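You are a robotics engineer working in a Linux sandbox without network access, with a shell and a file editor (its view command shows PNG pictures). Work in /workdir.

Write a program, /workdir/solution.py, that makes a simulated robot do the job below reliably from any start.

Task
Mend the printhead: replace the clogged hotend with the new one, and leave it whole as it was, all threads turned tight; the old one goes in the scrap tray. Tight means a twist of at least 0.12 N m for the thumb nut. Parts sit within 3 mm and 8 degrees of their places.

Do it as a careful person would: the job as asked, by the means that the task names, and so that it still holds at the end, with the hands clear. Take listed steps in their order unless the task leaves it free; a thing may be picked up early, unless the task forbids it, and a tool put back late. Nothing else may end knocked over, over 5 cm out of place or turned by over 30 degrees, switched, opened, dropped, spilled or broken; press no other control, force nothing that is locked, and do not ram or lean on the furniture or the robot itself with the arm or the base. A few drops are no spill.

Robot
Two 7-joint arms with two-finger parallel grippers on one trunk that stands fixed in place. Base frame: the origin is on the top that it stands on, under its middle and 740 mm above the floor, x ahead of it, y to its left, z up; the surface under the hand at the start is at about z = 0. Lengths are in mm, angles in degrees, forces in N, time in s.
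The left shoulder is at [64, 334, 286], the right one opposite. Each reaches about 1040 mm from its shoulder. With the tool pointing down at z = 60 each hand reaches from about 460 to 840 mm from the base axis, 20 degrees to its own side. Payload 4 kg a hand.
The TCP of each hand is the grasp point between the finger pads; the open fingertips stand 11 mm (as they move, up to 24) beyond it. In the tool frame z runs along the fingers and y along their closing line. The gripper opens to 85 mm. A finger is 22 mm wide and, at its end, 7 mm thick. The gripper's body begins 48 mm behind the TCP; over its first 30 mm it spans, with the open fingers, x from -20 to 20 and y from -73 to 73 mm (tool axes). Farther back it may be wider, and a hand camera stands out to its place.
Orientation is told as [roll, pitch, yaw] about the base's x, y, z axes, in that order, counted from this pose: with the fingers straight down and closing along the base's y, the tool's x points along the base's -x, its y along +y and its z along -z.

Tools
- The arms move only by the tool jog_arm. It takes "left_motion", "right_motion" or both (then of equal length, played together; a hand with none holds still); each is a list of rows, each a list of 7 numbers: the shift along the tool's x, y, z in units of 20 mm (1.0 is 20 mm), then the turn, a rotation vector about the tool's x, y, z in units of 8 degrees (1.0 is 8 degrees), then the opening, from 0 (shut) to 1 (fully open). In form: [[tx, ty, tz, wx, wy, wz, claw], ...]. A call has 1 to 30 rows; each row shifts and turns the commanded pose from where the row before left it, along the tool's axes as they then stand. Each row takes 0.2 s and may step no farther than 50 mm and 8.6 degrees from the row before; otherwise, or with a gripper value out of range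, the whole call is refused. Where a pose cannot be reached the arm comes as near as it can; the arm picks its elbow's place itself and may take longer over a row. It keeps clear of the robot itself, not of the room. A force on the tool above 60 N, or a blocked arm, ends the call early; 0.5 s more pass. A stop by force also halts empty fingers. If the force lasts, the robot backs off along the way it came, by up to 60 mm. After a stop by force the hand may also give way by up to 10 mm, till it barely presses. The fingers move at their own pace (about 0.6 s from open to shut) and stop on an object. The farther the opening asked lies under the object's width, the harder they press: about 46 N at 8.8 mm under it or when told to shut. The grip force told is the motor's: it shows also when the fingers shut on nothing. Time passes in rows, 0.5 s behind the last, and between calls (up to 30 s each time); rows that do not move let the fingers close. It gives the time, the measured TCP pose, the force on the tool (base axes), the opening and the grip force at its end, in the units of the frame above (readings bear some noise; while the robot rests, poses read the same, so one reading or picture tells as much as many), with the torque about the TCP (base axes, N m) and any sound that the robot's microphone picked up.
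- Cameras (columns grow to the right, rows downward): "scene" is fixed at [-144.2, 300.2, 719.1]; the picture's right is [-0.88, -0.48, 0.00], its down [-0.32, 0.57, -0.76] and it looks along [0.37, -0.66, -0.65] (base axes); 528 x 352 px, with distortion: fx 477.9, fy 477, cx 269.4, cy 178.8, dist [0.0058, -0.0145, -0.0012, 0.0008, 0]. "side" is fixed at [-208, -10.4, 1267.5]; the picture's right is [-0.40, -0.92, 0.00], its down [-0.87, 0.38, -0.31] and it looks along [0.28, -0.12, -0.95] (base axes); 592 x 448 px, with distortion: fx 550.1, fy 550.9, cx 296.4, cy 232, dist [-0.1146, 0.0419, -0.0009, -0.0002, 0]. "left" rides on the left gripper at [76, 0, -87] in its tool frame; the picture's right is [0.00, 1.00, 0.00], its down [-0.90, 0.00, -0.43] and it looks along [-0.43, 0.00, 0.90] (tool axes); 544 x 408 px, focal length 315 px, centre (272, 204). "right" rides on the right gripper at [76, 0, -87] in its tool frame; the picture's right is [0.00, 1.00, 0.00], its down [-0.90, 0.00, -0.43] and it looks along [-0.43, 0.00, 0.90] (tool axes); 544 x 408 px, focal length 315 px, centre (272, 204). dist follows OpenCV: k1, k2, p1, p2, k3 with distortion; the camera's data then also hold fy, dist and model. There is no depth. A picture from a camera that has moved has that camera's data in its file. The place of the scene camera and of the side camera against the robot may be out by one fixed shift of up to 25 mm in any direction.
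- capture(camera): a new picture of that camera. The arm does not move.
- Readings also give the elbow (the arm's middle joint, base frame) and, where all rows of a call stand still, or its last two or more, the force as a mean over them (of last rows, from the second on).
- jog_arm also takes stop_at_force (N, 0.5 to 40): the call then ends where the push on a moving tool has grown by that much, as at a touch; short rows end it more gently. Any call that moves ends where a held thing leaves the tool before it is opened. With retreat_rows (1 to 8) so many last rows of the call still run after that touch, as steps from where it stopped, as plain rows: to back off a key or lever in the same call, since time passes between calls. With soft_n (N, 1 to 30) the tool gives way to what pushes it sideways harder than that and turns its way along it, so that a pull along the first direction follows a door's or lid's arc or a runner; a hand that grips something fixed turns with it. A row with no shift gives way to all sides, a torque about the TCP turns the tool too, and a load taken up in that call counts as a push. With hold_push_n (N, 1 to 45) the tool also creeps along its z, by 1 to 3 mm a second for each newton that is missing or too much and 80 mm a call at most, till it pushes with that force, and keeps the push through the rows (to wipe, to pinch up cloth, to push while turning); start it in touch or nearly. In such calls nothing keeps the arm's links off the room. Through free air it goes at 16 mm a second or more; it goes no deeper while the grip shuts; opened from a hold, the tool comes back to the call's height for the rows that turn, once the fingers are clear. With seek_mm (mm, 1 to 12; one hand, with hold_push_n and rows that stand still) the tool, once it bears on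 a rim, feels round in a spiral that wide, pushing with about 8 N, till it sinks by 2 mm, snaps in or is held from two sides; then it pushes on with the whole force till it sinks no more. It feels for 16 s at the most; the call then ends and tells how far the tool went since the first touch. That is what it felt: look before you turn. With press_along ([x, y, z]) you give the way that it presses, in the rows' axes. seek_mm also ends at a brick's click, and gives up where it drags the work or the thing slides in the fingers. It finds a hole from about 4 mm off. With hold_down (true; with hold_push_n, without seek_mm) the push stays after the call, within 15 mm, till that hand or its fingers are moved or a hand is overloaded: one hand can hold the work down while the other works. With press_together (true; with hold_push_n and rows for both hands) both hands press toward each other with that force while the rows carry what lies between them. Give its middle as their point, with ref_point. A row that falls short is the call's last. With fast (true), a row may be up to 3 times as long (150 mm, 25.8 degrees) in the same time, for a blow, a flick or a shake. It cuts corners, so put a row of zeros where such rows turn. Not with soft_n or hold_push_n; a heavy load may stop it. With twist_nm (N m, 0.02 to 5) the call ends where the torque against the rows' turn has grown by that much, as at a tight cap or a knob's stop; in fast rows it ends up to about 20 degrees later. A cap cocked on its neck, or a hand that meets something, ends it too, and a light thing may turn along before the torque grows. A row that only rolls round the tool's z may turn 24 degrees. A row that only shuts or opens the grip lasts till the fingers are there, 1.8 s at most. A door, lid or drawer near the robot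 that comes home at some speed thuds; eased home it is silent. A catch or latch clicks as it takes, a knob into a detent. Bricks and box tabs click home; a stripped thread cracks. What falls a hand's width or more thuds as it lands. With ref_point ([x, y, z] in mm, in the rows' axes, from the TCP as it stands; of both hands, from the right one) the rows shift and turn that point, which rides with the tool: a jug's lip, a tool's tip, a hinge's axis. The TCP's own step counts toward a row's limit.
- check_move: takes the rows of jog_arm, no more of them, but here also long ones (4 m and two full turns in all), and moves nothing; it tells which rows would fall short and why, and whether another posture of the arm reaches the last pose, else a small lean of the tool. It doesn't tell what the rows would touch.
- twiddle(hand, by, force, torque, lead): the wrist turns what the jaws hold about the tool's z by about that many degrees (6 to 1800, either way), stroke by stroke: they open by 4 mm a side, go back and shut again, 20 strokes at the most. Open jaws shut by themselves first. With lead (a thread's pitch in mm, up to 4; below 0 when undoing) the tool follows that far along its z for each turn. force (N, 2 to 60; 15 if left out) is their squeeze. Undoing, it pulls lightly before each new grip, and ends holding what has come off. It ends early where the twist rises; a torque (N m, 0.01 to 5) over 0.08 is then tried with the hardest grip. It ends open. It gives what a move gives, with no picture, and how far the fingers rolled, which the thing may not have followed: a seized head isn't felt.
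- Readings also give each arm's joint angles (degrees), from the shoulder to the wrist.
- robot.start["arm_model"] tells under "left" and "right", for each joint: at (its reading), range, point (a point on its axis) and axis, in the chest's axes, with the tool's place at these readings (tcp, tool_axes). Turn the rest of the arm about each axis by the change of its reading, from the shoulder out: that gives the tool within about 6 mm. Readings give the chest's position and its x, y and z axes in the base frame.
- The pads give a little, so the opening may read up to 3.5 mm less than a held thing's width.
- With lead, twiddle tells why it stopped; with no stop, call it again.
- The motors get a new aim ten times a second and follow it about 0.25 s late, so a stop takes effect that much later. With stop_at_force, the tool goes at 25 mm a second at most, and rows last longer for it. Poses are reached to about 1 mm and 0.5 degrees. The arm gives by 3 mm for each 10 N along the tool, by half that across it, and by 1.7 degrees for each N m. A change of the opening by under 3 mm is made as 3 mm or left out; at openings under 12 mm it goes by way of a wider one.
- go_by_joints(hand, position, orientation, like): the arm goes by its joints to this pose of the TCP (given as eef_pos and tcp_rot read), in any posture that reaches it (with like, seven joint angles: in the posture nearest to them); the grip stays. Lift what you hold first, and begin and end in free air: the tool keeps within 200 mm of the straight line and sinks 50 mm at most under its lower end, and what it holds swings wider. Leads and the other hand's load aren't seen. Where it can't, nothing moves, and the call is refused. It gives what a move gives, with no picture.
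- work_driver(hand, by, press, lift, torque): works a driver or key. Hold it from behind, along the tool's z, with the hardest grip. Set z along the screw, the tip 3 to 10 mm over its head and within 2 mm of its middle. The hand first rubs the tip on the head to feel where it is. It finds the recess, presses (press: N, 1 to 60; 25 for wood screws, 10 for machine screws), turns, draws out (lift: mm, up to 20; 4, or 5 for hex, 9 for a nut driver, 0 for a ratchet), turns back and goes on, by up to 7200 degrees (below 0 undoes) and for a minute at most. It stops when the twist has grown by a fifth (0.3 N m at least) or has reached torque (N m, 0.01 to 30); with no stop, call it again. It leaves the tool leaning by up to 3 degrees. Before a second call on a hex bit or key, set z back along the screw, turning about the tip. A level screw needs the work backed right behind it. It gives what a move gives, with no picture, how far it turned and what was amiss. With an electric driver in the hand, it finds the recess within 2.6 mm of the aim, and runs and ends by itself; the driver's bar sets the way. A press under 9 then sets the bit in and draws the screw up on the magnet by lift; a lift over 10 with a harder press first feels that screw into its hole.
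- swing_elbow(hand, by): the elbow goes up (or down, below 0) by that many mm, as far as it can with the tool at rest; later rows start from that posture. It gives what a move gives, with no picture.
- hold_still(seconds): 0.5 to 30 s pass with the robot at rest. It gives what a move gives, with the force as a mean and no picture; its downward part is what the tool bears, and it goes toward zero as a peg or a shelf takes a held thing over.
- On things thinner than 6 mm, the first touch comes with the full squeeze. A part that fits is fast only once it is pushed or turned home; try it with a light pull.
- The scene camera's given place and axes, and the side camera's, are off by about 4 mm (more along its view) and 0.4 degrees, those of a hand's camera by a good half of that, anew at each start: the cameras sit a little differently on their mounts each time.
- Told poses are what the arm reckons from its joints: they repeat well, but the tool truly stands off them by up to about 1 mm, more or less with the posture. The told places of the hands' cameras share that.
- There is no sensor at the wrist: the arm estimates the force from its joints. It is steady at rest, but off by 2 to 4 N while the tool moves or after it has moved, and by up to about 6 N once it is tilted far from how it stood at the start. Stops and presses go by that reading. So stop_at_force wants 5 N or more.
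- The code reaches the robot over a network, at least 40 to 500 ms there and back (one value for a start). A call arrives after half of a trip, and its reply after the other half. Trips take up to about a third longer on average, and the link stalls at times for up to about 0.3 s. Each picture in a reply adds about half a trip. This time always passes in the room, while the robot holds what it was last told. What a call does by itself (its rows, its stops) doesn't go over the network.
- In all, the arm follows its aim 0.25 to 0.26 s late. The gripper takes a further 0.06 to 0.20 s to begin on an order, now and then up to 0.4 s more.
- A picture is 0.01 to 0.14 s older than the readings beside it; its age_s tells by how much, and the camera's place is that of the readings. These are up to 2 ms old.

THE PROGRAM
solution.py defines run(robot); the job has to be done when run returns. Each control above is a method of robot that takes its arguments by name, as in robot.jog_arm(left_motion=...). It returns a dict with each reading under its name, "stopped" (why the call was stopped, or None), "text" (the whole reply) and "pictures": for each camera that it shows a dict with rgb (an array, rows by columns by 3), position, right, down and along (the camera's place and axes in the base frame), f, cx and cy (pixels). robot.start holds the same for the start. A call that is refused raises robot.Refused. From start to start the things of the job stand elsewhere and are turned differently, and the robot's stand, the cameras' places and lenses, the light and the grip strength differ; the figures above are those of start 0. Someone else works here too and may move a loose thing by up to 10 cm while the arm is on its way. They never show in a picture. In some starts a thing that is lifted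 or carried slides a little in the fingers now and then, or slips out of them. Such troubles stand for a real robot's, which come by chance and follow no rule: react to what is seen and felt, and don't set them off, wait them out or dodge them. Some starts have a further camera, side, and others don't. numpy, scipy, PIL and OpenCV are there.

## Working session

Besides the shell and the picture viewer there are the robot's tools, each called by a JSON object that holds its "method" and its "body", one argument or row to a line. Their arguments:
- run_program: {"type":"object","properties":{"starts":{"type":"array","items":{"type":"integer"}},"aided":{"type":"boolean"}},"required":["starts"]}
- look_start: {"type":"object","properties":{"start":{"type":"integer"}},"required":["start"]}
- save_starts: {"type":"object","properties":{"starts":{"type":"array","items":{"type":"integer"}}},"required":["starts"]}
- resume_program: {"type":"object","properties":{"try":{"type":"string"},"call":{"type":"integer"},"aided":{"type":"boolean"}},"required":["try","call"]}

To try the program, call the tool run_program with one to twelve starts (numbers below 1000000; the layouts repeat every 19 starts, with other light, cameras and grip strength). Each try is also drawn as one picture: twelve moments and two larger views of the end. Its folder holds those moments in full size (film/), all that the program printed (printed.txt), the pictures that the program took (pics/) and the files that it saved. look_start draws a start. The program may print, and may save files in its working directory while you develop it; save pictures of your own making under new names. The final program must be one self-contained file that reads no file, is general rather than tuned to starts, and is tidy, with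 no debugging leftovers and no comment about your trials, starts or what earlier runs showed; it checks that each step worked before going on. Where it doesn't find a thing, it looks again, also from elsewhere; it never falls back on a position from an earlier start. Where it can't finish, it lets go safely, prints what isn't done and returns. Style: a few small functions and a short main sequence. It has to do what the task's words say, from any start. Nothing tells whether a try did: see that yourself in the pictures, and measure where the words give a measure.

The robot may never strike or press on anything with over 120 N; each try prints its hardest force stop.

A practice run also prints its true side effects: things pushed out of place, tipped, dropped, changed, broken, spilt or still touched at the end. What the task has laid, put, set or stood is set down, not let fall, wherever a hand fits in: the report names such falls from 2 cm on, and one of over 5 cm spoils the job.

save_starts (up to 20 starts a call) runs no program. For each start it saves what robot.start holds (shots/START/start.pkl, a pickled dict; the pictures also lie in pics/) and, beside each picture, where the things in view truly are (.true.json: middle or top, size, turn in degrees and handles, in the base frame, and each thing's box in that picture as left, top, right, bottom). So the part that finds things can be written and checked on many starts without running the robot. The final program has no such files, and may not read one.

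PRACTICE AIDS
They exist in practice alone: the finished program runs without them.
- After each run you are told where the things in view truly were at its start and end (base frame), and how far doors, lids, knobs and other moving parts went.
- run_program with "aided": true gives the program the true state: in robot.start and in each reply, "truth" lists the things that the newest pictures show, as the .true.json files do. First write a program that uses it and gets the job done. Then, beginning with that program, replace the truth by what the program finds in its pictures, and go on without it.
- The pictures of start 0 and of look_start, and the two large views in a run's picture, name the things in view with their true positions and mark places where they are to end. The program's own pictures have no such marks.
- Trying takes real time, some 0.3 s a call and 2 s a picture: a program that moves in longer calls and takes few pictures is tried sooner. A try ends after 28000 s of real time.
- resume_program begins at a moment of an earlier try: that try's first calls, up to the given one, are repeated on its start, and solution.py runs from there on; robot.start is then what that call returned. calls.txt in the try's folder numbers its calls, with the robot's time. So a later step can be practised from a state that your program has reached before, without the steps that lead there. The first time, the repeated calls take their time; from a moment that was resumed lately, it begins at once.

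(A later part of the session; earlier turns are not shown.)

{"method": "run_program", "body": {
  "starts": [58,59,60,62,63,64,68,69,71,74,80,91],
  "aided": true
}}

```text
start 58: the program ran to its end; ended at 1038 s after 644 calls; force stops 0; side effects: none; picture: runs/016_start58/film.png
truly, at the start (base frame, mm): new hotend middle [80.0, -166.0, 7.0], turned -160.0 degrees; hotend clamp middle [120.0, -50.0, 52.0], turned -90.0 degrees; fan cover middle [120.0, -50.0, 61.0], turned -90.0 degrees; thumb nut middle [120.0, -16.0, 72.0], turned -90.0 degrees; thumb nut middle [120.0, -84.0, 72.0], turned -90.0 degrees; clogged hotend middle [108.0, -50.0, 43.0], turned -90.0 degrees; scrap top [186.0, -219.0, 4.0], turned -96.0 degrees; leaflet middle [364.0, -152.0, 133.0], turned -93.0 degrees; tape measure middle [470.0, 250.0, 33.0], turned 82.0 degrees
truly, at the end (base frame, mm): new hotend middle [109.0, -50.0, 43.0], turned -90.0 degrees; hotend clamp middle [120.0, -51.0, 53.0], turned -91.0 degrees; fan cover middle [121.0, -50.0, 61.0], turned -90.0 degrees; thumb nut middle [120.0, -16.0, 73.0], turned -9.0 degrees; thumb nut middle [120.0, -84.0, 72.0], turned -18.0 degrees; clogged hotend middle [188.0, -220.0, 11.0], turned 84.0 degrees; scrap top [186.0, -220.0, 4.0], turned -96.0 degrees; tape measure middle [470.0, 250.0, 33.0], turned 82.0 degrees

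start 59: the program ran to its end; ended at 941 s after 634 calls; force stops 0; side effects: none; picture: runs/016_start59/film.png
truly, at the start (base frame, mm): new hotend middle [133.0, -262.0, 7.0], turned -17.0 degrees; fan cover middle [170.0, -100.0, 61.0], turned -90.0 degrees; thumb nut middle [170.0, -66.0, 72.0], turned -90.0 degrees; thumb nut middle [170.0, -134.0, 72.0], turned -90.0 degrees; clogged hotend middle [158.0, -100.0, 43.0], turned -90.0 degrees; scrap top [243.0, -329.0, 4.0], turned -98.0 degrees; leaflet middle [453.0, -106.0, 133.0], turned -98.0 degrees; tape measure middle [520.0, 200.0, 33.0], turned 82.0 degrees
truly, at the end (base frame, mm): new hotend middle [158.0, -99.0, 43.0], turned -91.0 degrees; fan cover middle [171.0, -100.0, 61.0], turned -90.0 degrees; thumb nut middle [170.0, -66.0, 73.0], turned 141.0 degrees; thumb nut middle [170.0, -134.0, 72.0], turned -12.0 degrees; clogged hotend middle [240.0, -329.0, 11.0], turned 127.0 degrees; scrap top [243.0, -329.0, 4.0], turned -98.0 degrees; parts rest middle [210.0, 115.0, 6.0], turned -125.0 degrees; black plug middle [170.0, 411.0, 6.0], turned -90.0 degrees
trying again: the new hotend is not in the fingers

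start 60: the program ran to its end; ended at 937 s after 619 calls; force stops 0; side effects: none; picture: runs/016_start60/film.png
truly, at the start (base frame, mm): new hotend middle [39.0, -120.0, 7.0], turned 112.0 degrees; fan cover middle [170.0, -100.0, 61.0], turned -90.0 degrees; thumb nut middle [170.0, -66.0, 72.0], turned -90.0 degrees; thumb nut middle [170.0, -134.0, 72.0], turned -90.0 degrees; clogged hotend middle [158.0, -100.0, 43.0], turned -90.0 degrees; scrap top [178.0, -251.0, 4.0], turned -174.0 degrees; leaflet middle [397.0, -92.0, 133.0], turned -92.0 degrees; tape measure middle [520.0, 200.0, 33.0], turned 82.0 degrees; scrap tray middle [178.0, -251.0, 11.0], turned -174.0 degrees
truly, at the end (base frame, mm): new hotend middle [158.0, -100.0, 43.0], turned -90.0 degrees; hotend clamp middle [171.0, -100.0, 53.0], turned -90.0 degrees; fan cover middle [171.0, -100.0, 61.0], turned -90.0 degrees; thumb nut middle [170.0, -66.0, 73.0], turned -147.0 degrees; thumb nut middle [170.0, -134.0, 72.0], turned -16.0 degrees; clogged hotend middle [179.0, -252.0, 11.0], turned -84.0 degrees; scrap top [178.0, -252.0, 4.0], turned -174.0 degrees; parts rest middle [160.0, 29.0, 6.0], turned -74.0 degrees
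trying again: the fan cover is not in the fingers

start 62: the program ran to its end; ended at 928 s after 592 calls; force stops 0; side effects: none; picture: runs/016_start62/film.png
truly, at the start (base frame, mm): new hotend middle [56.0, -130.0, 7.0], turned -94.0 degrees; hotend clamp middle [170.0, -100.0, 52.0], turned -90.0 degrees; fan cover middle [170.0, -100.0, 61.0], turned -90.0 degrees; thumb nut middle [170.0, -66.0, 72.0], turned -90.0 degrees; thumb nut middle [170.0, -134.0, 72.0], turned -90.0 degrees; clogged hotend middle [158.0, -100.0, 43.0], turned -90.0 degrees; scrap top [195.0, -277.0, 4.0], turned -109.0 degrees; leaflet middle [446.0, -200.0, 133.0], turned -97.0 degrees; tape measure middle [520.0, 200.0, 33.0], turned 82.0 degrees
truly, at the end (base frame, mm): new hotend middle [159.0, -101.0, 43.0], turned -90.0 degrees; hotend clamp middle [171.0, -101.0, 52.0], turned -90.0 degrees; fan cover middle [170.0, -99.0, 61.0], turned -90.0 degrees; thumb nut middle [170.0, -66.0, 73.0], turned 134.0 degrees; thumb nut middle [170.0, -134.0, 72.0], turned -8.0 degrees; clogged hotend middle [197.0, -274.0, 11.0], turned 72.0 degrees; scrap top [195.0, -277.0, 4.0], turned -109.0 degrees; parts rest middle [249.0, 103.0, 6.0], turned -101.0 degrees; black plug middle [170.0, 411.0, 6.0], turned -90.0 degrees

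start 63: the program ran to its end; ended at 1098 s after 640 calls; force stops 0; side effects: none; picture: runs/016_start63/film.png
truly, at the start (base frame, mm): new hotend middle [105.0, -215.0, 7.0], turned -136.0 degrees; hotend clamp middle [170.0, -100.0, 52.0], turned -90.0 degrees; fan cover middle [170.0, -100.0, 61.0], turned -90.0 degrees; thumb nut middle [170.0, -66.0, 72.0], turned -90.0 degrees; thumb nut middle [170.0, -134.0, 72.0], turned -90.0 degrees; clogged hotend middle [158.0, -100.0, 43.0], turned -90.0 degrees; scrap top [219.0, -249.0, 4.0], turned -115.0 degrees; leaflet middle [450.0, -194.0, 133.0], turned -85.0 degrees
truly, at the end (base frame, mm): new hotend middle [158.0, -99.0, 43.0], turned -90.0 degrees; hotend clamp middle [170.0, -99.0, 53.0], turned -90.0 degrees; fan cover middle [171.0, -99.0, 61.0], turned -90.0 degrees; thumb nut middle [170.0, -66.0, 73.0], turned 167.0 degrees; thumb nut middle [170.0, -134.0, 72.0], turned 34.0 degrees; clogged hotend middle [220.0, -248.0, 11.0], turned 66.0 degrees; scrap top [219.0, -249.0, 4.0], turned -115.0 degrees; parts rest middle [263.0, 103.0, 6.0], turned -107.0 degrees

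start 64: the program ran to its end; ended at 1469 s after 958 calls; force stops 0; side effects: none; picture: runs/016_start64/film.png
truly, at the start (base frame, mm): new hotend middle [66.0, -590.0, 7.0], turned 110.0 degrees; hotend clamp middle [170.0, -300.0, 52.0], turned -90.0 degrees; fan cover middle [170.0, -300.0, 61.0], turned -90.0 degrees; thumb nut middle [170.0, -266.0, 72.0], turned -90.0 degrees; thumb nut middle [170.0, -334.0, 72.0], turned -90.0 degrees; clogged hotend middle [158.0, -300.0, 43.0], turned -90.0 degrees; scrap top [220.0, -494.0, 4.0], turned 82.0 degrees; leaflet middle [465.0, -355.0, 133.0], turned -75.0 degrees; tape measure middle [520.0, 0.0, 33.0], turned 82.0 degrees; scrap tray middle [220.0, -494.0, 11.0], turned 82.0 degrees
truly, at the end (base frame, mm): new hotend middle [159.0, -300.0, 43.0], turned -90.0 degrees; hotend clamp middle [171.0, -301.0, 52.0], turned -90.0 degrees; fan cover middle [170.0, -301.0, 61.0], turned -90.0 degrees; thumb nut middle [170.0, -266.0, 73.0], turned 90.0 degrees; thumb nut middle [170.0, -334.0, 72.0], turned -110.0 degrees; clogged hotend middle [220.0, -476.0, 11.0], turned -8.0 degrees; scrap top [220.0, -494.0, 4.0], turned 82.0 degrees; black plug middle [170.0, 259.0, 6.0], turned -90.0 degrees; scrap tray middle [220.0, -494.0, 11.0], turned 82.0 degrees; black lead middle [49.0, 235.0, 3.0]
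trying again: the fingers met something beside the right thumb nut

start 68: the program ran to its end; ended at 935 s after 580 calls; force stops 0; side effects: none; picture: runs/016_start68/film.png
truly, at the start (base frame, mm): new hotend middle [21.0, -169.0, 7.0], turned -67.0 degrees; hotend clamp middle [120.0, -50.0, 52.0], turned -90.0 degrees; fan cover middle [120.0, -50.0, 61.0], turned -90.0 degrees; thumb nut middle [120.0, -16.0, 72.0], turned -90.0 degrees; thumb nut middle [120.0, -84.0, 72.0], turned -90.0 degrees; clogged hotend middle [108.0, -50.0, 43.0], turned -90.0 degrees; scrap top [212.0, -247.0, 4.0], turned -92.0 degrees; leaflet middle [414.0, -75.0, 133.0], turned -79.0 degrees; tape measure middle [470.0, 250.0, 33.0], turned 82.0 degrees
truly, at the end (base frame, mm): new hotend middle [108.0, -50.0, 43.0], turned -91.0 degrees; hotend clamp middle [121.0, -50.0, 53.0], turned -90.0 degrees; fan cover middle [121.0, -50.0, 61.0], turned -90.0 degrees; thumb nut middle [120.0, -16.0, 73.0], turned -16.0 degrees; thumb nut middle [120.0, -84.0, 72.0], turned -7.0 degrees; clogged hotend middle [214.0, -248.0, 11.0], turned 88.0 degrees; scrap top [212.0, -248.0, 4.0], turned -92.0 degrees; tape measure middle [470.0, 250.0, 33.0], turned 82.0 degrees

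start 69: the program ran to its end; ended at 771 s after 539 calls; force stops 0; side effects: none; picture: runs/016_start69/film.png
truly, at the start (base frame, mm): new hotend middle [141.0, -564.0, 7.0], turned 17.0 degrees; fan cover middle [170.0, -300.0, 61.0], turned -90.0 degrees; thumb nut middle [170.0, -266.0, 72.0], turned -90.0 degrees; thumb nut middle [170.0, -334.0, 72.0], turned -90.0 degrees; clogged hotend middle [158.0, -300.0, 43.0], turned -90.0 degrees; scrap top [266.0, -465.0, 4.0], turned -47.0 degrees; tape measure middle [520.0, 0.0, 33.0], turned 82.0 degrees; leaflet middle [485.0, -326.0, 133.0], turned -88.0 degrees; scrap tray middle [266.0, -465.0, 11.0], turned -47.0 degrees; parts rest middle [183.0, -183.0, 6.0], turned -80.0 degrees
truly, at the end (base frame, mm): new hotend middle [166.0, -588.0, 7.0], turned 97.0 degrees; hotend clamp middle [168.0, -83.0, 3.0], turned -90.0 degrees; fan cover middle [132.0, -191.0, 35.0], turned -107.0 degrees; thumb nut middle [320.0, -277.0, 6.0], turned -7.0 degrees; thumb nut middle [320.0, -224.0, 6.0], turned -119.0 degrees; clogged hotend middle [265.0, -466.0, 11.0], turned -2.0 degrees; scrap top [266.0, -465.0, 4.0], turned -47.0 degrees; scrap tray middle [266.0, -465.0, 11.0], turned -47.0 degrees; parts rest middle [182.0, -166.0, 6.0], turned -94.0 degrees; leaflet middle [485.0, -326.0, 133.0], turned -88.0 degrees
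trying again: the left arm was stopped (stopped in row 4 (left hand): the held thing left the tool; the commanded pose is now the measured one)
trying again: the new hotend is not in the fingers
trying again: the left arm was stopped (stopped in row 5 (left hand): the arm was blocked (arm near the robot's body); the commanded pose is now the measured one)
trying again: the left arm finds no way
trying again: the left arm finds no way
trying again: the left arm finds no way
trying again: the left arm finds no way
trying again: the left arm finds no way
trying again: the left arm finds no way
trying again: the left arm finds no way
trying again: the left arm finds no way
Stopped: the new hotend could not be brought to its place. Not done: put on the new hotend; put on the hotend clamp; put on the fan cover; put on the left thumb nut; put on the right thumb nut; run down the left thumb nut; tighten the right thumb nut; tighten the left thumb nut; tighten the right thumb nut; stand clear.

start 71: the program ran to its end; ended at 1673 s after 1193 calls; force stops 0; side effects: none; picture: runs/016_start71/film.png
truly, at the start (base frame, mm): new hotend middle [31.0, -541.0, 7.0], turned -134.0 degrees; fan cover middle [170.0, -300.0, 61.0], turned -90.0 degrees; thumb nut middle [170.0, -266.0, 72.0], turned -90.0 degrees; thumb nut middle [170.0, -334.0, 72.0], turned -90.0 degrees; clogged hotend middle [158.0, -300.0, 43.0], turned -90.0 degrees; scrap top [298.0, -440.0, 4.0], turned 113.0 degrees; leaflet middle [482.0, -350.0, 133.0], turned -89.0 degrees; scrap tray middle [298.0, -440.0, 11.0], turned 113.0 degrees; tape measure middle [520.0, 0.0, 33.0], turned 82.0 degrees; parts rest middle [259.0, -156.0, 6.0], turned -76.0 degrees
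truly, at the end (base frame, mm): new hotend middle [158.0, -301.0, 43.0], turned -89.0 degrees; hotend clamp middle [171.0, -300.0, 53.0], turned -90.0 degrees; fan cover middle [171.0, -299.0, 61.0], turned -90.0 degrees; thumb nut middle [170.0, -266.0, 73.0], turned -119.0 degrees; thumb nut middle [170.0, -334.0, 73.0], turned 28.0 degrees; clogged hotend middle [289.0, -426.0, 11.0], turned -23.0 degrees; scrap top [298.0, -440.0, 4.0], turned 113.0 degrees; black plug middle [170.0, 211.0, 6.0], turned -90.0 degrees; black lead middle [49.0, 235.0, 3.0]
trying again: the new hotend is not in the fingers
trying again: the left arm was stopped (stopped in row 6 (left hand): the held thing left the tool; the commanded pose is now the measured one)
trying again: the right thumb nut is not where it should be
trying again: the right thumb nut does not catch its thread
trying again: the right thumb nut does not catch its thread
trying again: the right thumb nut does not catch its thread
trying again: the right thumb nut does not catch its thread
Stopped: the right thumb nut could not be screwed down. Not done: tighten the right thumb nut; tighten the left thumb nut; tighten the right thumb nut; stand clear.

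start 74: the program ran to its end; ended at 1881 s after 1159 calls; force stops 0; side effects: none; picture: runs/016_start74/film.png
truly, at the start (base frame, mm): new hotend middle [3.0, -434.0, 7.0], turned 171.0 degrees; fan cover middle [170.0, -300.0, 61.0], turned -90.0 degrees; thumb nut middle [170.0, -266.0, 72.0], turned -90.0 degrees; thumb nut middle [170.0, -334.0, 72.0], turned -90.0 degrees; clogged hotend middle [158.0, -300.0, 43.0], turned -90.0 degrees; scrap top [216.0, -538.0, 4.0], turned -105.0 degrees; leaflet middle [436.0, -354.0, 133.0], turned -90.0 degrees; tape measure middle [520.0, 0.0, 33.0], turned 82.0 degrees; scrap tray middle [216.0, -538.0, 11.0], turned -105.0 degrees
truly, at the end (base frame, mm): new hotend middle [159.0, -300.0, 43.0], turned -90.0 degrees; hotend clamp middle [170.0, -300.0, 52.0], turned -91.0 degrees; fan cover middle [170.0, -300.0, 61.0], turned -90.0 degrees; thumb nut middle [170.0, -266.0, 73.0], turned 45.0 degrees; thumb nut middle [170.0, -334.0, 72.0], turned -127.0 degrees; clogged hotend middle [215.0, -539.0, 11.0], turned -106.0 degrees; scrap top [216.0, -538.0, 4.0], turned -105.0 degrees; black plug middle [170.0, 211.0, 6.0], turned -90.0 degrees; black plug middle [170.0, 259.0, 6.0], turned -90.0 degrees; scrap tray middle [216.0, -538.0, 11.0], turned -105.0 degrees
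trying again: the fan cover is not in the fingers
trying again: the new hotend is not in the fingers

start 80: the program ran to its end; ended at 1646 s after 931 calls; force stops 0; side effects: none; picture: runs/016_start80/film.png
truly, at the start (base frame, mm): new hotend middle [241.0, -589.0, 7.0], turned -69.0 degrees; fan cover middle [170.0, -300.0, 61.0], turned -90.0 degrees; thumb nut middle [170.0, -266.0, 72.0], turned -90.0 degrees; thumb nut middle [170.0, -334.0, 72.0], turned -90.0 degrees; clogged hotend middle [158.0, -300.0, 43.0], turned -90.0 degrees; scrap top [298.0, -430.0, 4.0], turned 4.0 degrees; tape measure middle [520.0, 0.0, 33.0], turned 82.0 degrees; leaflet middle [503.0, -329.0, 133.0], turned -89.0 degrees; scrap tray middle [298.0, -430.0, 11.0], turned 4.0 degrees
truly, at the end (base frame, mm): new hotend middle [159.0, -299.0, 43.0], turned -90.0 degrees; hotend clamp middle [171.0, -300.0, 52.0], turned -90.0 degrees; fan cover middle [171.0, -300.0, 61.0], turned -90.0 degrees; thumb nut middle [170.0, -266.0, 73.0], turned -1.0 degrees; thumb nut middle [170.0, -334.0, 72.0], turned -90.0 degrees; clogged hotend middle [298.0, -432.0, 11.0], turned 49.0 degrees; scrap top [298.0, -430.0, 4.0], turned 4.0 degrees; black plug middle [170.0, 211.0, 6.0], turned -90.0 degrees; black plug middle [170.0, 259.0, 6.0], turned -90.0 degrees; black lead middle [49.0, 235.0, 3.0]
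trying again: the hand met something beside the right thumb nut

start 91: the program ran to its end; ended at 453 s after 331 calls; force stops 0; side effects: none; picture: runs/016_start91/film.png
truly, at the start (base frame, mm): new hotend middle [-2.0, -231.0, 7.0], turned 163.0 degrees; fan cover middle [120.0, -50.0, 61.0], turned -90.0 degrees; thumb nut middle [120.0, -16.0, 72.0], turned -90.0 degrees; thumb nut middle [120.0, -84.0, 72.0], turned -90.0 degrees; scrap top [176.0, -289.0, 4.0], turned -79.0 degrees; leaflet middle [373.0, -25.0, 133.0], turned -98.0 degrees
truly, at the end (base frame, mm): new hotend middle [-2.0, -230.0, 7.0], turned 163.0 degrees; fan cover middle [212.0, 110.0, 6.0], turned -90.0 degrees; thumb nut middle [144.0, 72.0, 6.0], turned -83.0 degrees; thumb nut middle [188.0, -172.0, 6.0], turned 81.0 degrees; clogged hotend middle [175.0, -286.0, 11.0], turned -80.0 degrees; scrap top [176.0, -289.0, 4.0], turned -79.0 degrees; scrap tray middle [176.0, -289.0, 11.0], turned -79.0 degrees; parts rest middle [122.0, 154.0, 6.0], turned -54.0 degrees; leaflet middle [373.0, -25.0, 133.0], turned -98.0 degrees
trying again: the new hotend does not come free
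trying again: the left arm did not arrive (it fell short)
trying again: the left arm did not arrive (it fell short)
trying again: the left arm did not arrive (it fell short)
trying again: the left arm did not arrive (it fell short)
trying again: the left arm did not arrive (it fell short)
trying again: the left arm did not arrive (it fell short)
trying again: the left arm did not arrive (it fell short)
trying again: the left arm did not arrive (it fell short)
trying again: the left arm did not arrive (it fell short)
Stopped: the new hotend could not be brought to its place. Not done: put on the new hotend; put on the hotend clamp; put on the fan cover; put on the left thumb nut; put on the right thumb nut; run down the left thumb nut; tighten the right thumb nut; tighten the left thumb nut; tighten the right thumb nut; stand clear.
```

```bash
cd /workdir; grep -n "bring new hotend" runs/016_start91/log.txt | head -2; awk '/bring new hotend/{f=1} f' runs/016_start91/log.txt | head -60 | cut -c1-260
```

```text
334: 410.5 > bring new hotend seat_places {'fitted': True}
 410.5 > bring new hotend seat_places {'fitted': True}
 410.5     chk (row 3: the arm would meet the other arm; short by 13.0 mm and 8.0 degrees; no clear postu
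 410.5     chk (row 25: the arm would meet the other arm; short by 33.0 mm and 3.0 degrees; no clear post
 410.5     chk (row 17: the arm would meet the other arm; short by 30.0 mm and 0.0 degrees; no clear post
 410.5     chk (row 3: the arm would meet the other arm; short by 8.0 mm and 5.0 degrees; another posture
 410.5     chk (row 25: the arm would meet the other arm; short by 11.0 mm and 1.0 degrees; another postu
 410.5 > pick new hotend (-5.2 0.0 31.3 y0.0 t15) (-5.2 0.0 31.3 y0.0 t15) 
 410.5     chk (row 3: the arm would meet the other arm; short by 8.0 mm and 5.0 degrees; another posture
 410.5     chk (row 25: the arm would meet the other arm; short by 11.0 mm and 1.0 degrees; another postu
 419.0      jog l 30  [0.0, -202.3, 125.0] [-0.2, 14.9, 73.4] g 28.8 0.0 F [-1.1, 1.5, 0.4] T -0.09 q [61, 45, -55, 99, 52, 45, -31]  
 419.9      jog l 1  [-3.8, -232.8, 125.1] [-0.2, 14.8, 73.4] g 28.8 0.0 F [-0.7, -0.2, 0.8] T 0.04 q [63, 49, -55, 92, 52, 49, -29]  
 421.4      jog l 1  [-3.1, -233.6, 124.4] [-0.2, 14.9, 73.4] g 28.8 0.2 F [-1.0, 0.2, 1.0] T 0.08 q [63, 49, -55, 92, 52, 49, -29]  
 422.2      jog l 1  [-3.2, -233.5, 124.4] [-0.2, 14.9, 73.4] g 28.8 0.2 F [-1.0, 0.2, 1.1] T 0.09 q [63, 49, -55, 92, 52, 49, -29]  
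 422.2    pic 19 new[-2, -231, 7]/163/0 cover[212, 110, 6]/-90/0 nut[144, 72, 6]/-83/0 nut[188, -172, 6]/81/0 clo[175, -286, 11]/-80/0 tray[176, -289, 11]/-79/0
 422.2   confirm new hotend (-4.8 -241.3 0.0 y-107.6 t0) moved 0.8 like 0.98 err [-1.3  0.3  0. ] -0.6
 423.2      jog l 1  [-3.2, -233.5, 124.4] [-0.2, 14.9, 73.4] g 28.8 0.0 F [-1.0, 0.2, 1.1] T 0.08 q [63, 49, -55, 92, 52, 49, -29]  
 427.1      jog l 17 {'stop_at_force': 8} [-3.9, -233.8, 42.9] [-0.2, 14.9, 73.4] g 28.8 0.0 F [0.2, 0.6, 1.4] T -0.05 q [67, 54, -46, 96, 60, 39, -36]  
 428.9      jog l 6 {'stop_at_force': 7} [-3.7, -233.8, 31.5] [-0.2, 14.9, 73.4] g 28.8 0.1 F [-0.4, 0.6, 0.6] T -0.04 q [68, 55, -45, 96, 61, 38, -37]  
 429.7      jog l 1 {'stop_at_force': 8} [-2.8, -236.7, 31.8] [0.1, 15.3, 72.4] g 28.8 0.0 F [-0.3, 1.0, 0.3] T -0.07 q [67, 56, -46, 96, 61, 37, -35]  
 430.4      jog l 1 {'stop_at_force': 7} [-2.8, -236.6, 31.6] [0.1, 15.3, 72.5] g 28.8 0.0 F [-0.4, 1.1, 0.3] T -0.07 q [67, 56, -46, 96, 61, 37, -35]  
 431.6      jog l 1  [-2.7, -236.7, 31.7] [0.1, 15.3, 72.5] g 22.0 41.7 F [0.0, 0.9, 0.5] T -0.08 q [67, 56, -46, 96, 61, 37, -35]  
 435.0      jog l 19 {'stop_at_force': 9} [-2.9, -237.1, 93.4] [0.1, 15.3, 72.5] g 22.0 41.4 F [0.6, 1.6, 0.3] T -0.06 q [64, 51, -52, 93, 55, 45, -30]  
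 435.8      jog l 7 {'stop_at_force': 15} [-2.9, -237.0, 93.0] [0.1, 15.3, 72.5] g 22.0 41.8 F [0.5, 1.6, 0.3] T -0.06 q [64, 51, -52, 93, 55, 45, -30]  
 438.3      jog l 10 {'stop_at_force': 8} [-3.7, -236.1, 43.6] [-0.1, 14.9, 72.4] g 22.0 41.4 F [-0.3, 0.8, 0.8] T 0.05 q [67, 55, -47, 95, 60, 39, -34]  
 440.1      jog l 6 {'stop_at_force': 7} [-3.6, -236.3, 31.9] [-0.1, 14.9, 72.4] g 22.0 41.9 F [1.3, -1.0, 1.4] T 0.0 q [67, 56, -47, 95, 62, 39, -36]  
 440.1 < pick !! the new hotend does not come free | new[-2, -231, 7]/163/0 cover[212, 110, 6]/-90/0 nut[144, 72, 6]/-83/0 nut[188, -172, 6]/81/0 clo[175, -286, 11]/-80/0 tray[176, -289, 11]/-79/0
 440.1 > recover new hotend 
 440.1 > back_off 
 441.1      jog l 1  [-3.6, -236.2, 31.9] [-0.1, 14.9, 72.4] g 33.5 0.2 F [1.1, -0.9, 0.9] T -0.02 q [67, 56, -47, 95, 62, 39, -36]  
 442.2      jog l 3  [-3.3, -236.2, 97.0] [-0.2, 15.0, 72.4] g 33.5 0.1 F [-0.3, -1.0, -0.4] T -0.12 q [64, 51, -52, 93, 55, 46, -29]  
 442.2 < back_off !! the left arm did not arrive (it fell short) | new[-2, -230, 7]/163/0 cover[212, 110, 6]/-90/0 nut[144, 72, 6]/-83/0 nut[188, -172, 6]/81/0 clo[175, -286, 11]/-80/0 tray[176, -289, 11]/-79/0
 442.2 < recover !! the left arm did not arrive (it fell short) | new[-2, -230, 7]/163/0 cover[212, 110, 6]/-90/0 nut[144, 72, 6]/-83/0 nut[188, -172, 6]/81/0 clo[175, -286, 11]/-80/0 tray[176, -289, 11]/-79/0
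 442.2 > recover new hotend 
 442.2 > back_off 
 443.0      jog l 1  [-3.5, -236.1, 96.5] [-0.1, 14.9, 72.4] g 33.5 0.1 F [-0.2, -1.1, -0.4] T -0.12 q [64, 51, -52, 93, 55, 46, -29]  
 443.0 < back_off !! the left arm did not arrive (it fell short) | new[-2, -230, 7]/163/0 cover[212, 110, 6]/-90/0 nut[144, 72, 6]/-83/0 nut[188, -172, 6]/81/0 clo[175, -286, 11]/-80/0 tray[176, -289, 11]/-79/0
 443.0 < recover !! the left arm did not arrive (it fell short) | new[-2, -230, 7]/163/0 cover[212, 110, 6]/-90/0 nut[144, 72, 6]/-83/0 nut[188, -172, 6]/81/0 clo[175, -286, 11]/-80/0 tray[176, -289, 11]/-79/0
 443.0 > recover new hotend 
 443.0 > back_off 
 443.8      jog l 1  [-3.5, -236.1, 96.5] [-0.1, 14.9, 72.4] g 33.5 0.0 F [-0.3, -1.0, -0.4] T -0.12 q [64, 51, -52, 93, 55, 46, -29]  
 443.8 < back_off !! the left arm did not arrive (it fell short) | new[-2, -230, 7]/163/0 cover[212, 110, 6]/-90/0 nut[144, 72, 6]/-83/0 nut[188, -172, 6]/81/0 clo[175, -286, 11]/-80/0 tray[176, -289, 11]/-79/0
 443.8 < recover !! the left arm did not arrive (it fell short) | new[-2, -230, 7]/163/0 cover[212, 110, 6]/-90/0 nut[144, 72, 6]/-83/0 nut[188, -172, 6]/81/0 clo[175, -286, 11]/-80/0 tray[176, -289, 11]/-79/0
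 443.8 > recover new hotend 
 443.8 > back_off 
 444.5      jog l 1  [-3.5, -236.1, 96.6] [-0.1, 14.9, 72.4] g 33.5 0.0 F [-0.3, -1.0, -0.4] T -0.12 q [64, 51, -52, 93, 55, 46, -29]  
 444.5 < back_off !! the left arm did not arrive (it fell short) | new[-2, -230, 7]/163/0 cover[212, 110, 6]/-90/0 nut[144, 72, 6]/-83/0 nut[188, -172, 6]/81/0 clo[175, -286, 11]/-80/0 tray[176, -289, 11]/-79/0
 444.5 < recover !! the left arm did not arrive (it fell short) | new[-2, -230, 7]/163/0 cover[212, 110, 6]/-90/0 nut[144, 72, 6]/-83/0 nut[188, -172, 6]/81/0 clo[175, -286, 11]/-80/0 tray[176, -289, 11]/-79/0
 444.5 > recover new hotend 
 444.5 > back_off 
 445.3      jog l 1  [-3.5, -236.1, 96.6] [-0.1, 14.9, 72.4] g 33.5 0.1 F [-0.3, -1.0, -0.4] T -0.12 q [64, 51, -52, 93, 55, 46, -29]  
 445.3 < back_off !! the left arm did not arrive (it fell short) | new[-2, -230, 7]/163/0 cover[212, 110, 6]/-90/0 nut[144, 72, 6]/-83/0 nut[188, -172, 6]/81/0 clo[175, -286, 11]/-80/0 tray[176, -289, 11]/-79/0
 445.3 < recover !! the left arm did not arrive (it fell short) | new[-2, -230, 7]/163/0 cover[212, 110, 6]/-90/0 nut[144, 72, 6]/-83/0 nut[188, -172, 6]/81/0 clo[175, -286, 11]/-80/0 tray[176, -289, 11]/-79/0
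 445.3 > recover new hotend 
 445.3 > back_off 
 446.1      jog l 1  [-3.5, -236.1, 96.6] [-0.1, 14.9, 72.4] g 33.5 0.1 F [-0.2, -1.0, -0.4] T -0.12 q [64, 51, -52, 93, 55, 46, -29]  
 446.1 < back_off !! the left arm did not arrive (it fell short) | new[-2, -230, 7]/163/0 cover[212, 110, 6]/-90/0 nut[144, 72, 6]/-83/0 nut[188, -172, 6]/81/0 clo[175, -286, 11]/-80/0 tray[176, -289, 11]/-79/0
 446.1 < recover !! the left arm did not arrive (it fell short) | new[-2, -230, 7]/163/0 cover[212, 110, 6]/-90/0 nut[144, 72, 6]/-83/0 nut[188, -172, 6]/81/0 clo[175, -286, 11]/-80/0 tray[176, -289, 11]/-79/0
 446.1 > recover new hotend 
 446.1 > back_off 
 446.8      jog l 1  [-3.5, -236.1, 96.6] [-0.1, 14.9, 72.4] g 33.5 0.0 F [-0.3, -1.0, -0.4] T -0.12 q [64, 51, -52, 93, 55, 46, -29]  
```

View /workdir/runs/016_start91/film.png

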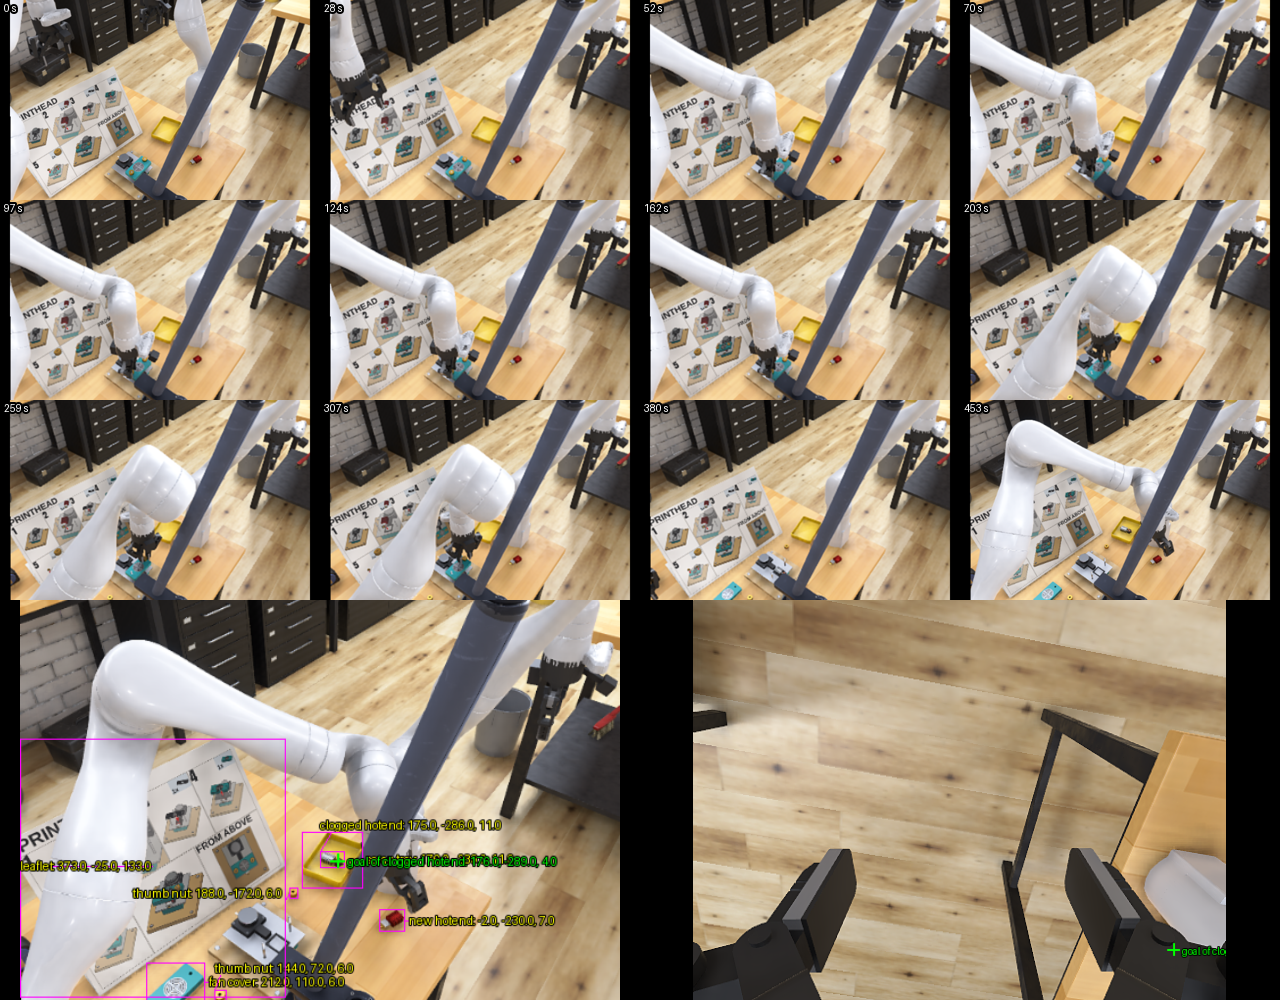

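```bash
cd /workdir; awk '/bring new hotend/{f=1} f' runs/016_start69/log.txt | grep -v "chk" | head -120 | cut -c1-250 | sed 's/ \+/ /g' | awk 'NR<=120' | tail -95
```

```text
 736.9 > bring new hotend seat_places {'fitted': True}
 736.9 > pick new hotend (10.1 -7.0 31.4 y145.0 t38) (12.3 -0.0 31.4 y180.0 t38) 
 739.8 jog l 5 [140.3, -540.8, 125.3] [0.0, 37.9, 72.2] g 28.9 0.1 F [-0.2, 2.0, 0.3] T 0.16 q [71, 72, -32, 30, 14, 46, 27] 
 740.6 jog l 1 [141.1, -540.6, 125.3] [0.1, 38.0, 72.2] g 28.9 0.0 F [-0.2, 1.8, 0.4] T 0.13 q [71, 72, -32, 30, 14, 46, 28] 
 740.6 pic 23 new[141, -564, 7]/17/0 cover[132, -191, 35]/-107/90 nut[320, -277, 6]/-7/0 nut[320, -224, 6]/-119/0 clo[265, -466, 11]/-2/0 tray[266, -465, 11]/-47/0
 740.6 confirm new hotend (137.6 -553.1 0.0 y106.5 t0) moved 0.9 like 0.94 err [-0.6 0. 0. ] -0.5
 741.9 jog l 1 [141.4, -541.7, 125.2] [0.1, 38.0, 71.7] g 28.9 0.0 F [0.4, 1.9, -0.4] T -0.07 q [71, 73, -33, 29, 14, 47, 29] 
 745.9 jog l 17 {'stop_at_force': 8} [141.6, -541.3, 42.5] [0.1, 38.0, 71.8] g 28.9 0.2 F [-0.8, 0.9, -1.3] T 0.1 q [71, 78, -32, 32, 14, 39, 30] 
 748.1 jog l 6 {'stop_at_force': 7} [141.5, -541.8, 38.0] [0.2, 38.3, 71.8] g 28.9 0.0 F [-0.3, -0.2, -1.0] T -0.02 q [70, 79, -33, 32, 14, 38, 31] stopped in row 6 (left hand): the force on the tool changed by as much as was asked; the commande
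 748.9 jog l 1 {'stop_at_force': 8} [141.7, -540.5, 37.2] [-0.3, 37.8, 71.0] g 28.9 0.0 F [-0.3, 0.3, -0.8] T 0.08 q [71, 79, -32, 32, 14, 39, 31] 
 750.4 jog l 4 {'stop_at_force': 7} [142.0, -541.0, 32.2] [-0.2, 37.9, 71.2] g 28.9 0.3 F [-0.2, 0.8, 1.4] T -0.07 q [71, 79, -32, 32, 14, 38, 31] 
 751.7 jog l 1 [143.0, -541.9, 34.9] [-0.2, 38.0, 71.4] g 21.8 35.4 F [-0.1, -0.6, 3.5] T 0.01 q [71, 79, -32, 31, 14, 38, 31] 
 752.8 jog l 19 {'stop_at_force': 9} [141.4, -540.6, 41.1] [0.0, 37.6, 71.5] g 0.0 31.0 F [-0.5, 2.1, 0.0] T 0.09 q [71, 79, -32, 32, 14, 39, 31] stopped in row 3 (left hand): the held thing left the tool; the commanded pose is now the measured 
 752.8 < pick !! the new hotend is not in the fingers | new[166, -588, 7]/97/0 cover[132, -191, 35]/-107/90 nut[320, -277, 6]/-7/0 nut[320, -224, 6]/-119/0 clo[265, -466, 11]/-2/0 tray[266, -465, 11]/-47/0
 752.8 > recover new hotend 
 752.8 > back_off 
 754.1 jog l 1 [141.3, -540.8, 41.4] [0.0, 37.7, 71.5] g 28.1 0.0 F [-0.4, 2.1, 0.2] T 0.11 q [71, 79, -32, 32, 14, 39, 31] 
 755.5 jog l 3 [140.9, -540.3, 125.9] [-0.1, 37.7, 71.4] g 28.1 0.0 F [-0.1, 3.3, 1.8] T 0.12 q [71, 73, -32, 29, 13, 47, 29] 
 755.5 > search new hotend 
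 755.5 spot new hotend False (137.4 -552.6 8.8 y71.5 t0) 0 head (169.1 -300.5 -0.0 y0.3 t0)
 757.6 jog l 30 [170.0, -436.1, 125.5] [-0.2, 38.0, 74.4] g 85.1 0.0 F [0.2, 2.4, 1.0] T 0.01 q [60, 57, -31, 67, 13, 25, 24] stopped in row 5 (left hand): the arm was blocked (arm near the robot's body); the commanded pose is now the m 
 757.6 < search !! the left arm was stopped (stopped in row 5 (left hand): the arm was blocked (arm near the robot's body); the commanded pose is now the measured one) | new[166, -588, 7]/97/0 cover[132, -191, 35]/-107/90 nut[320, -277, 6]/-7/0 nut[3
 757.6 < recover !! the left arm was stopped (stopped in row 5 (left hand): the arm was blocked (arm near the robot's body); the commanded pose is now the measured one) | new[166, -588, 7]/97/0 cover[132, -191, 35]/-107/90 nut[320, -277, 6]/-7/0 nut[
 757.6 > recover new hotend 
 757.6 > back_off 
 758.5 jog l 1 [168.6, -437.1, 125.6] [-0.1, 38.0, 74.3] g 85.1 0.0 F [-0.4, 2.2, 1.7] T 0.0 q [60, 57, -31, 67, 13, 26, 24] 
 758.5 > search new hotend 
 758.5 spot new hotend False (137.4 -552.6 8.8 y71.5 t0) 0 head (169.1 -300.5 -0.0 y0.3 t0)
 758.5 < search !! the left arm finds no way | new[166, -588, 7]/97/0 cover[132, -191, 35]/-107/90 nut[320, -277, 6]/-7/0 nut[320, -224, 6]/-119/0 clo[265, -466, 11]/-2/0 tray[266, -465, 11]/-47/0
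 758.5 < recover !! the left arm finds no way | new[166, -588, 7]/97/0 cover[132, -191, 35]/-107/90 nut[320, -277, 6]/-7/0 nut[320, -224, 6]/-119/0 clo[265, -466, 11]/-2/0 tray[266, -465, 11]/-47/0
 758.5 > recover new hotend 
 758.5 > back_off 
 759.9 jog l 1 [168.5, -437.2, 125.6] [-0.1, 38.0, 74.3] g 85.1 0.0 F [-0.4, 2.3, 1.7] T -0.02 q [60, 57, -31, 67, 13, 26, 24] 
 759.9 > search new hotend 
 759.9 spot new hotend False (137.4 -552.6 8.8 y71.5 t0) 0 head (169.1 -300.5 -0.0 y0.3 t0)
 759.9 < search !! the left arm finds no way | new[166, -588, 7]/97/0 cover[132, -191, 35]/-107/90 nut[320, -277, 6]/-7/0 nut[320, -224, 6]/-119/0 clo[265, -466, 11]/-2/0 tray[266, -465, 11]/-47/0
 759.9 < recover !! the left arm finds no way | new[166, -588, 7]/97/0 cover[132, -191, 35]/-107/90 nut[320, -277, 6]/-7/0 nut[320, -224, 6]/-119/0 clo[265, -466, 11]/-2/0 tray[266, -465, 11]/-47/0
 759.9 > recover new hotend 
 759.9 > back_off 
 761.4 jog l 1 [168.5, -437.1, 125.6] [-0.1, 38.0, 74.3] g 85.1 0.1 F [-0.4, 2.3, 1.7] T -0.01 q [60, 57, -31, 67, 13, 26, 24] 
 761.4 > search new hotend 
 761.4 spot new hotend False (137.4 -552.6 8.8 y71.5 t0) 0 head (169.1 -300.5 -0.0 y0.3 t0)
 761.4 < search !! the left arm finds no way | new[166, -588, 7]/97/0 cover[132, -191, 35]/-107/90 nut[320, -277, 6]/-7/0 nut[320, -224, 6]/-119/0 clo[265, -466, 11]/-2/0 tray[266, -465, 11]/-47/0
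 761.4 < recover !! the left arm finds no way | new[166, -588, 7]/97/0 cover[132, -191, 35]/-107/90 nut[320, -277, 6]/-7/0 nut[320, -224, 6]/-119/0 clo[265, -466, 11]/-2/0 tray[266, -465, 11]/-47/0
 761.4 > recover new hotend 
 761.4 > back_off 
 762.8 jog l 1 [168.6, -437.1, 125.6] [-0.1, 38.0, 74.3] g 85.1 0.0 F [-0.4, 2.2, 1.7] T -0.02 q [60, 57, -31, 67, 13, 26, 24] 
 762.8 > search new hotend 
 762.8 spot new hotend False (137.4 -552.6 8.8 y71.5 t0) 0 head (169.1 -300.5 -0.0 y0.3 t0)
 762.8 < search !! the left arm finds no way | new[166, -588, 7]/97/0 cover[132, -191, 35]/-107/90 nut[320, -277, 6]/-7/0 nut[320, -224, 6]/-119/0 clo[265, -466, 11]/-2/0 tray[266, -465, 11]/-47/0
 762.8 < recover !! the left arm finds no way | new[166, -588, 7]/97/0 cover[132, -191, 35]/-107/90 nut[320, -277, 6]/-7/0 nut[320, -224, 6]/-119/0 clo[265, -466, 11]/-2/0 tray[266, -465, 11]/-47/0
 762.8 > recover new hotend 
 762.8 > back_off 
 764.2 jog l 1 [168.6, -437.1, 125.5] [-0.1, 38.0, 74.3] g 85.1 0.1 F [-0.4, 2.2, 1.7] T 0.0 q [60, 57, -31, 67, 13, 26, 24] 
 764.2 > search new hotend 
 764.2 spot new hotend False (137.4 -552.6 8.8 y71.5 t0) 0 head (169.1 -300.5 -0.0 y0.3 t0)
 764.2 < search !! the left arm finds no way | new[166, -588, 7]/97/0 cover[132, -191, 35]/-107/90 nut[320, -277, 6]/-7/0 nut[320, -224, 6]/-119/0 clo[265, -466, 11]/-2/0 tray[266, -465, 11]/-47/0
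 764.2 < recover !! the left arm finds no way | new[166, -588, 7]/97/0 cover[132, -191, 35]/-107/90 nut[320, -277, 6]/-7/0 nut[320, -224, 6]/-119/0 clo[265, -466, 11]/-2/0 tray[266, -465, 11]/-47/0
 764.2 > recover new hotend 
 764.2 > back_off 
 765.7 jog l 1 [168.5, -437.1, 125.6] [-0.1, 38.0, 74.3] g 85.1 0.1 F [-0.4, 2.2, 1.7] T -0.01 q [60, 57, -31, 67, 13, 26, 24] 
 765.7 > search new hotend 
 765.7 spot new hotend False (137.4 -552.6 8.8 y71.5 t0) 0 head (169.1 -300.5 -0.0 y0.3 t0)
 765.7 < search !! the left arm finds no way | new[166, -588, 7]/97/0 cover[132, -191, 35]/-107/90 nut[320, -277, 6]/-7/0 nut[320, -224, 6]/-119/0 clo[265, -466, 11]/-2/0 tray[266, -465, 11]/-47/0
 765.7 < recover !! the left arm finds no way | new[166, -588, 7]/97/0 cover[132, -191, 35]/-107/90 nut[320, -277, 6]/-7/0 nut[320, -224, 6]/-119/0 clo[265, -466, 11]/-2/0 tray[266, -465, 11]/-47/0
 765.7 > recover new hotend 
 765.7 > back_off 
 767.1 jog l 1 [168.5, -437.1, 125.6] [-0.1, 38.0, 74.3] g 85.1 0.1 F [-0.3, 2.2, 1.7] T -0.03 q [60, 57, -31, 67, 13, 26, 24] 
 767.1 > search new hotend 
 767.1 spot new hotend False (137.4 -552.6 8.8 y71.5 t0) 0 head (169.1 -300.5 -0.0 y0.3 t0)
 767.1 < search !! the left arm finds no way | new[166, -588, 7]/97/0 cover[132, -191, 35]/-107/90 nut[320, -277, 6]/-7/0 nut[320, -224, 6]/-119/0 clo[265, -466, 11]/-2/0 tray[266, -465, 11]/-47/0
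 767.1 < recover !! the left arm finds no way | new[166, -588, 7]/97/0 cover[132, -191, 35]/-107/90 nut[320, -277, 6]/-7/0 nut[320, -224, 6]/-119/0 clo[265, -466, 11]/-2/0 tray[266, -465, 11]/-47/0
 767.1 > recover new hotend 
 767.1 > back_off 
 768.6 jog l 1 [168.5, -437.1, 125.5] [-0.1, 38.0, 74.3] g 85.1 0.1 F [-0.4, 2.2, 1.7] T 0.01 q [60, 57, -31, 67, 13, 26, 24] 
 768.6 > search new hotend 
 768.6 spot new hotend False (137.4 -552.6 8.8 y71.5 t0) 0 head (169.1 -300.5 -0.0 y0.3 t0)
 768.6 < search !! the left arm finds no way | new[166, -588, 7]/97/0 cover[132, -191, 35]/-107/90 nut[320, -277, 6]/-7/0 nut[320, -224, 6]/-119/0 clo[265, -466, 11]/-2/0 tray[266, -465, 11]/-47/0
 768.6 < recover !! the left arm finds no way | new[166, -588, 7]/97/0 cover[132, -191, 35]/-107/90 nut[320, -277, 6]/-7/0 nut[320, -224, 6]/-119/0 clo[265, -466, 11]/-2/0 tray[266, -465, 11]/-47/0
 768.6 < bring !! the new hotend could not be brought to its place | new[166, -588, 7]/97/0 cover[132, -191, 35]/-107/90 nut[320, -277, 6]/-7/0 nut[320, -224, 6]/-119/0 clo[265, -466, 11]/-2/0 tray[266, -465, 11]/-47/0
 768.6 > let_go 
 768.6 > back_off 
 770.0 jog l 1 [168.5, -437.1, 125.5] [-0.1, 38.0, 74.3] g 85.1 0.1 F [-0.5, 2.1, 1.8] T -0.01 q [60, 57, -31, 67, 13, 26, 24] 
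```

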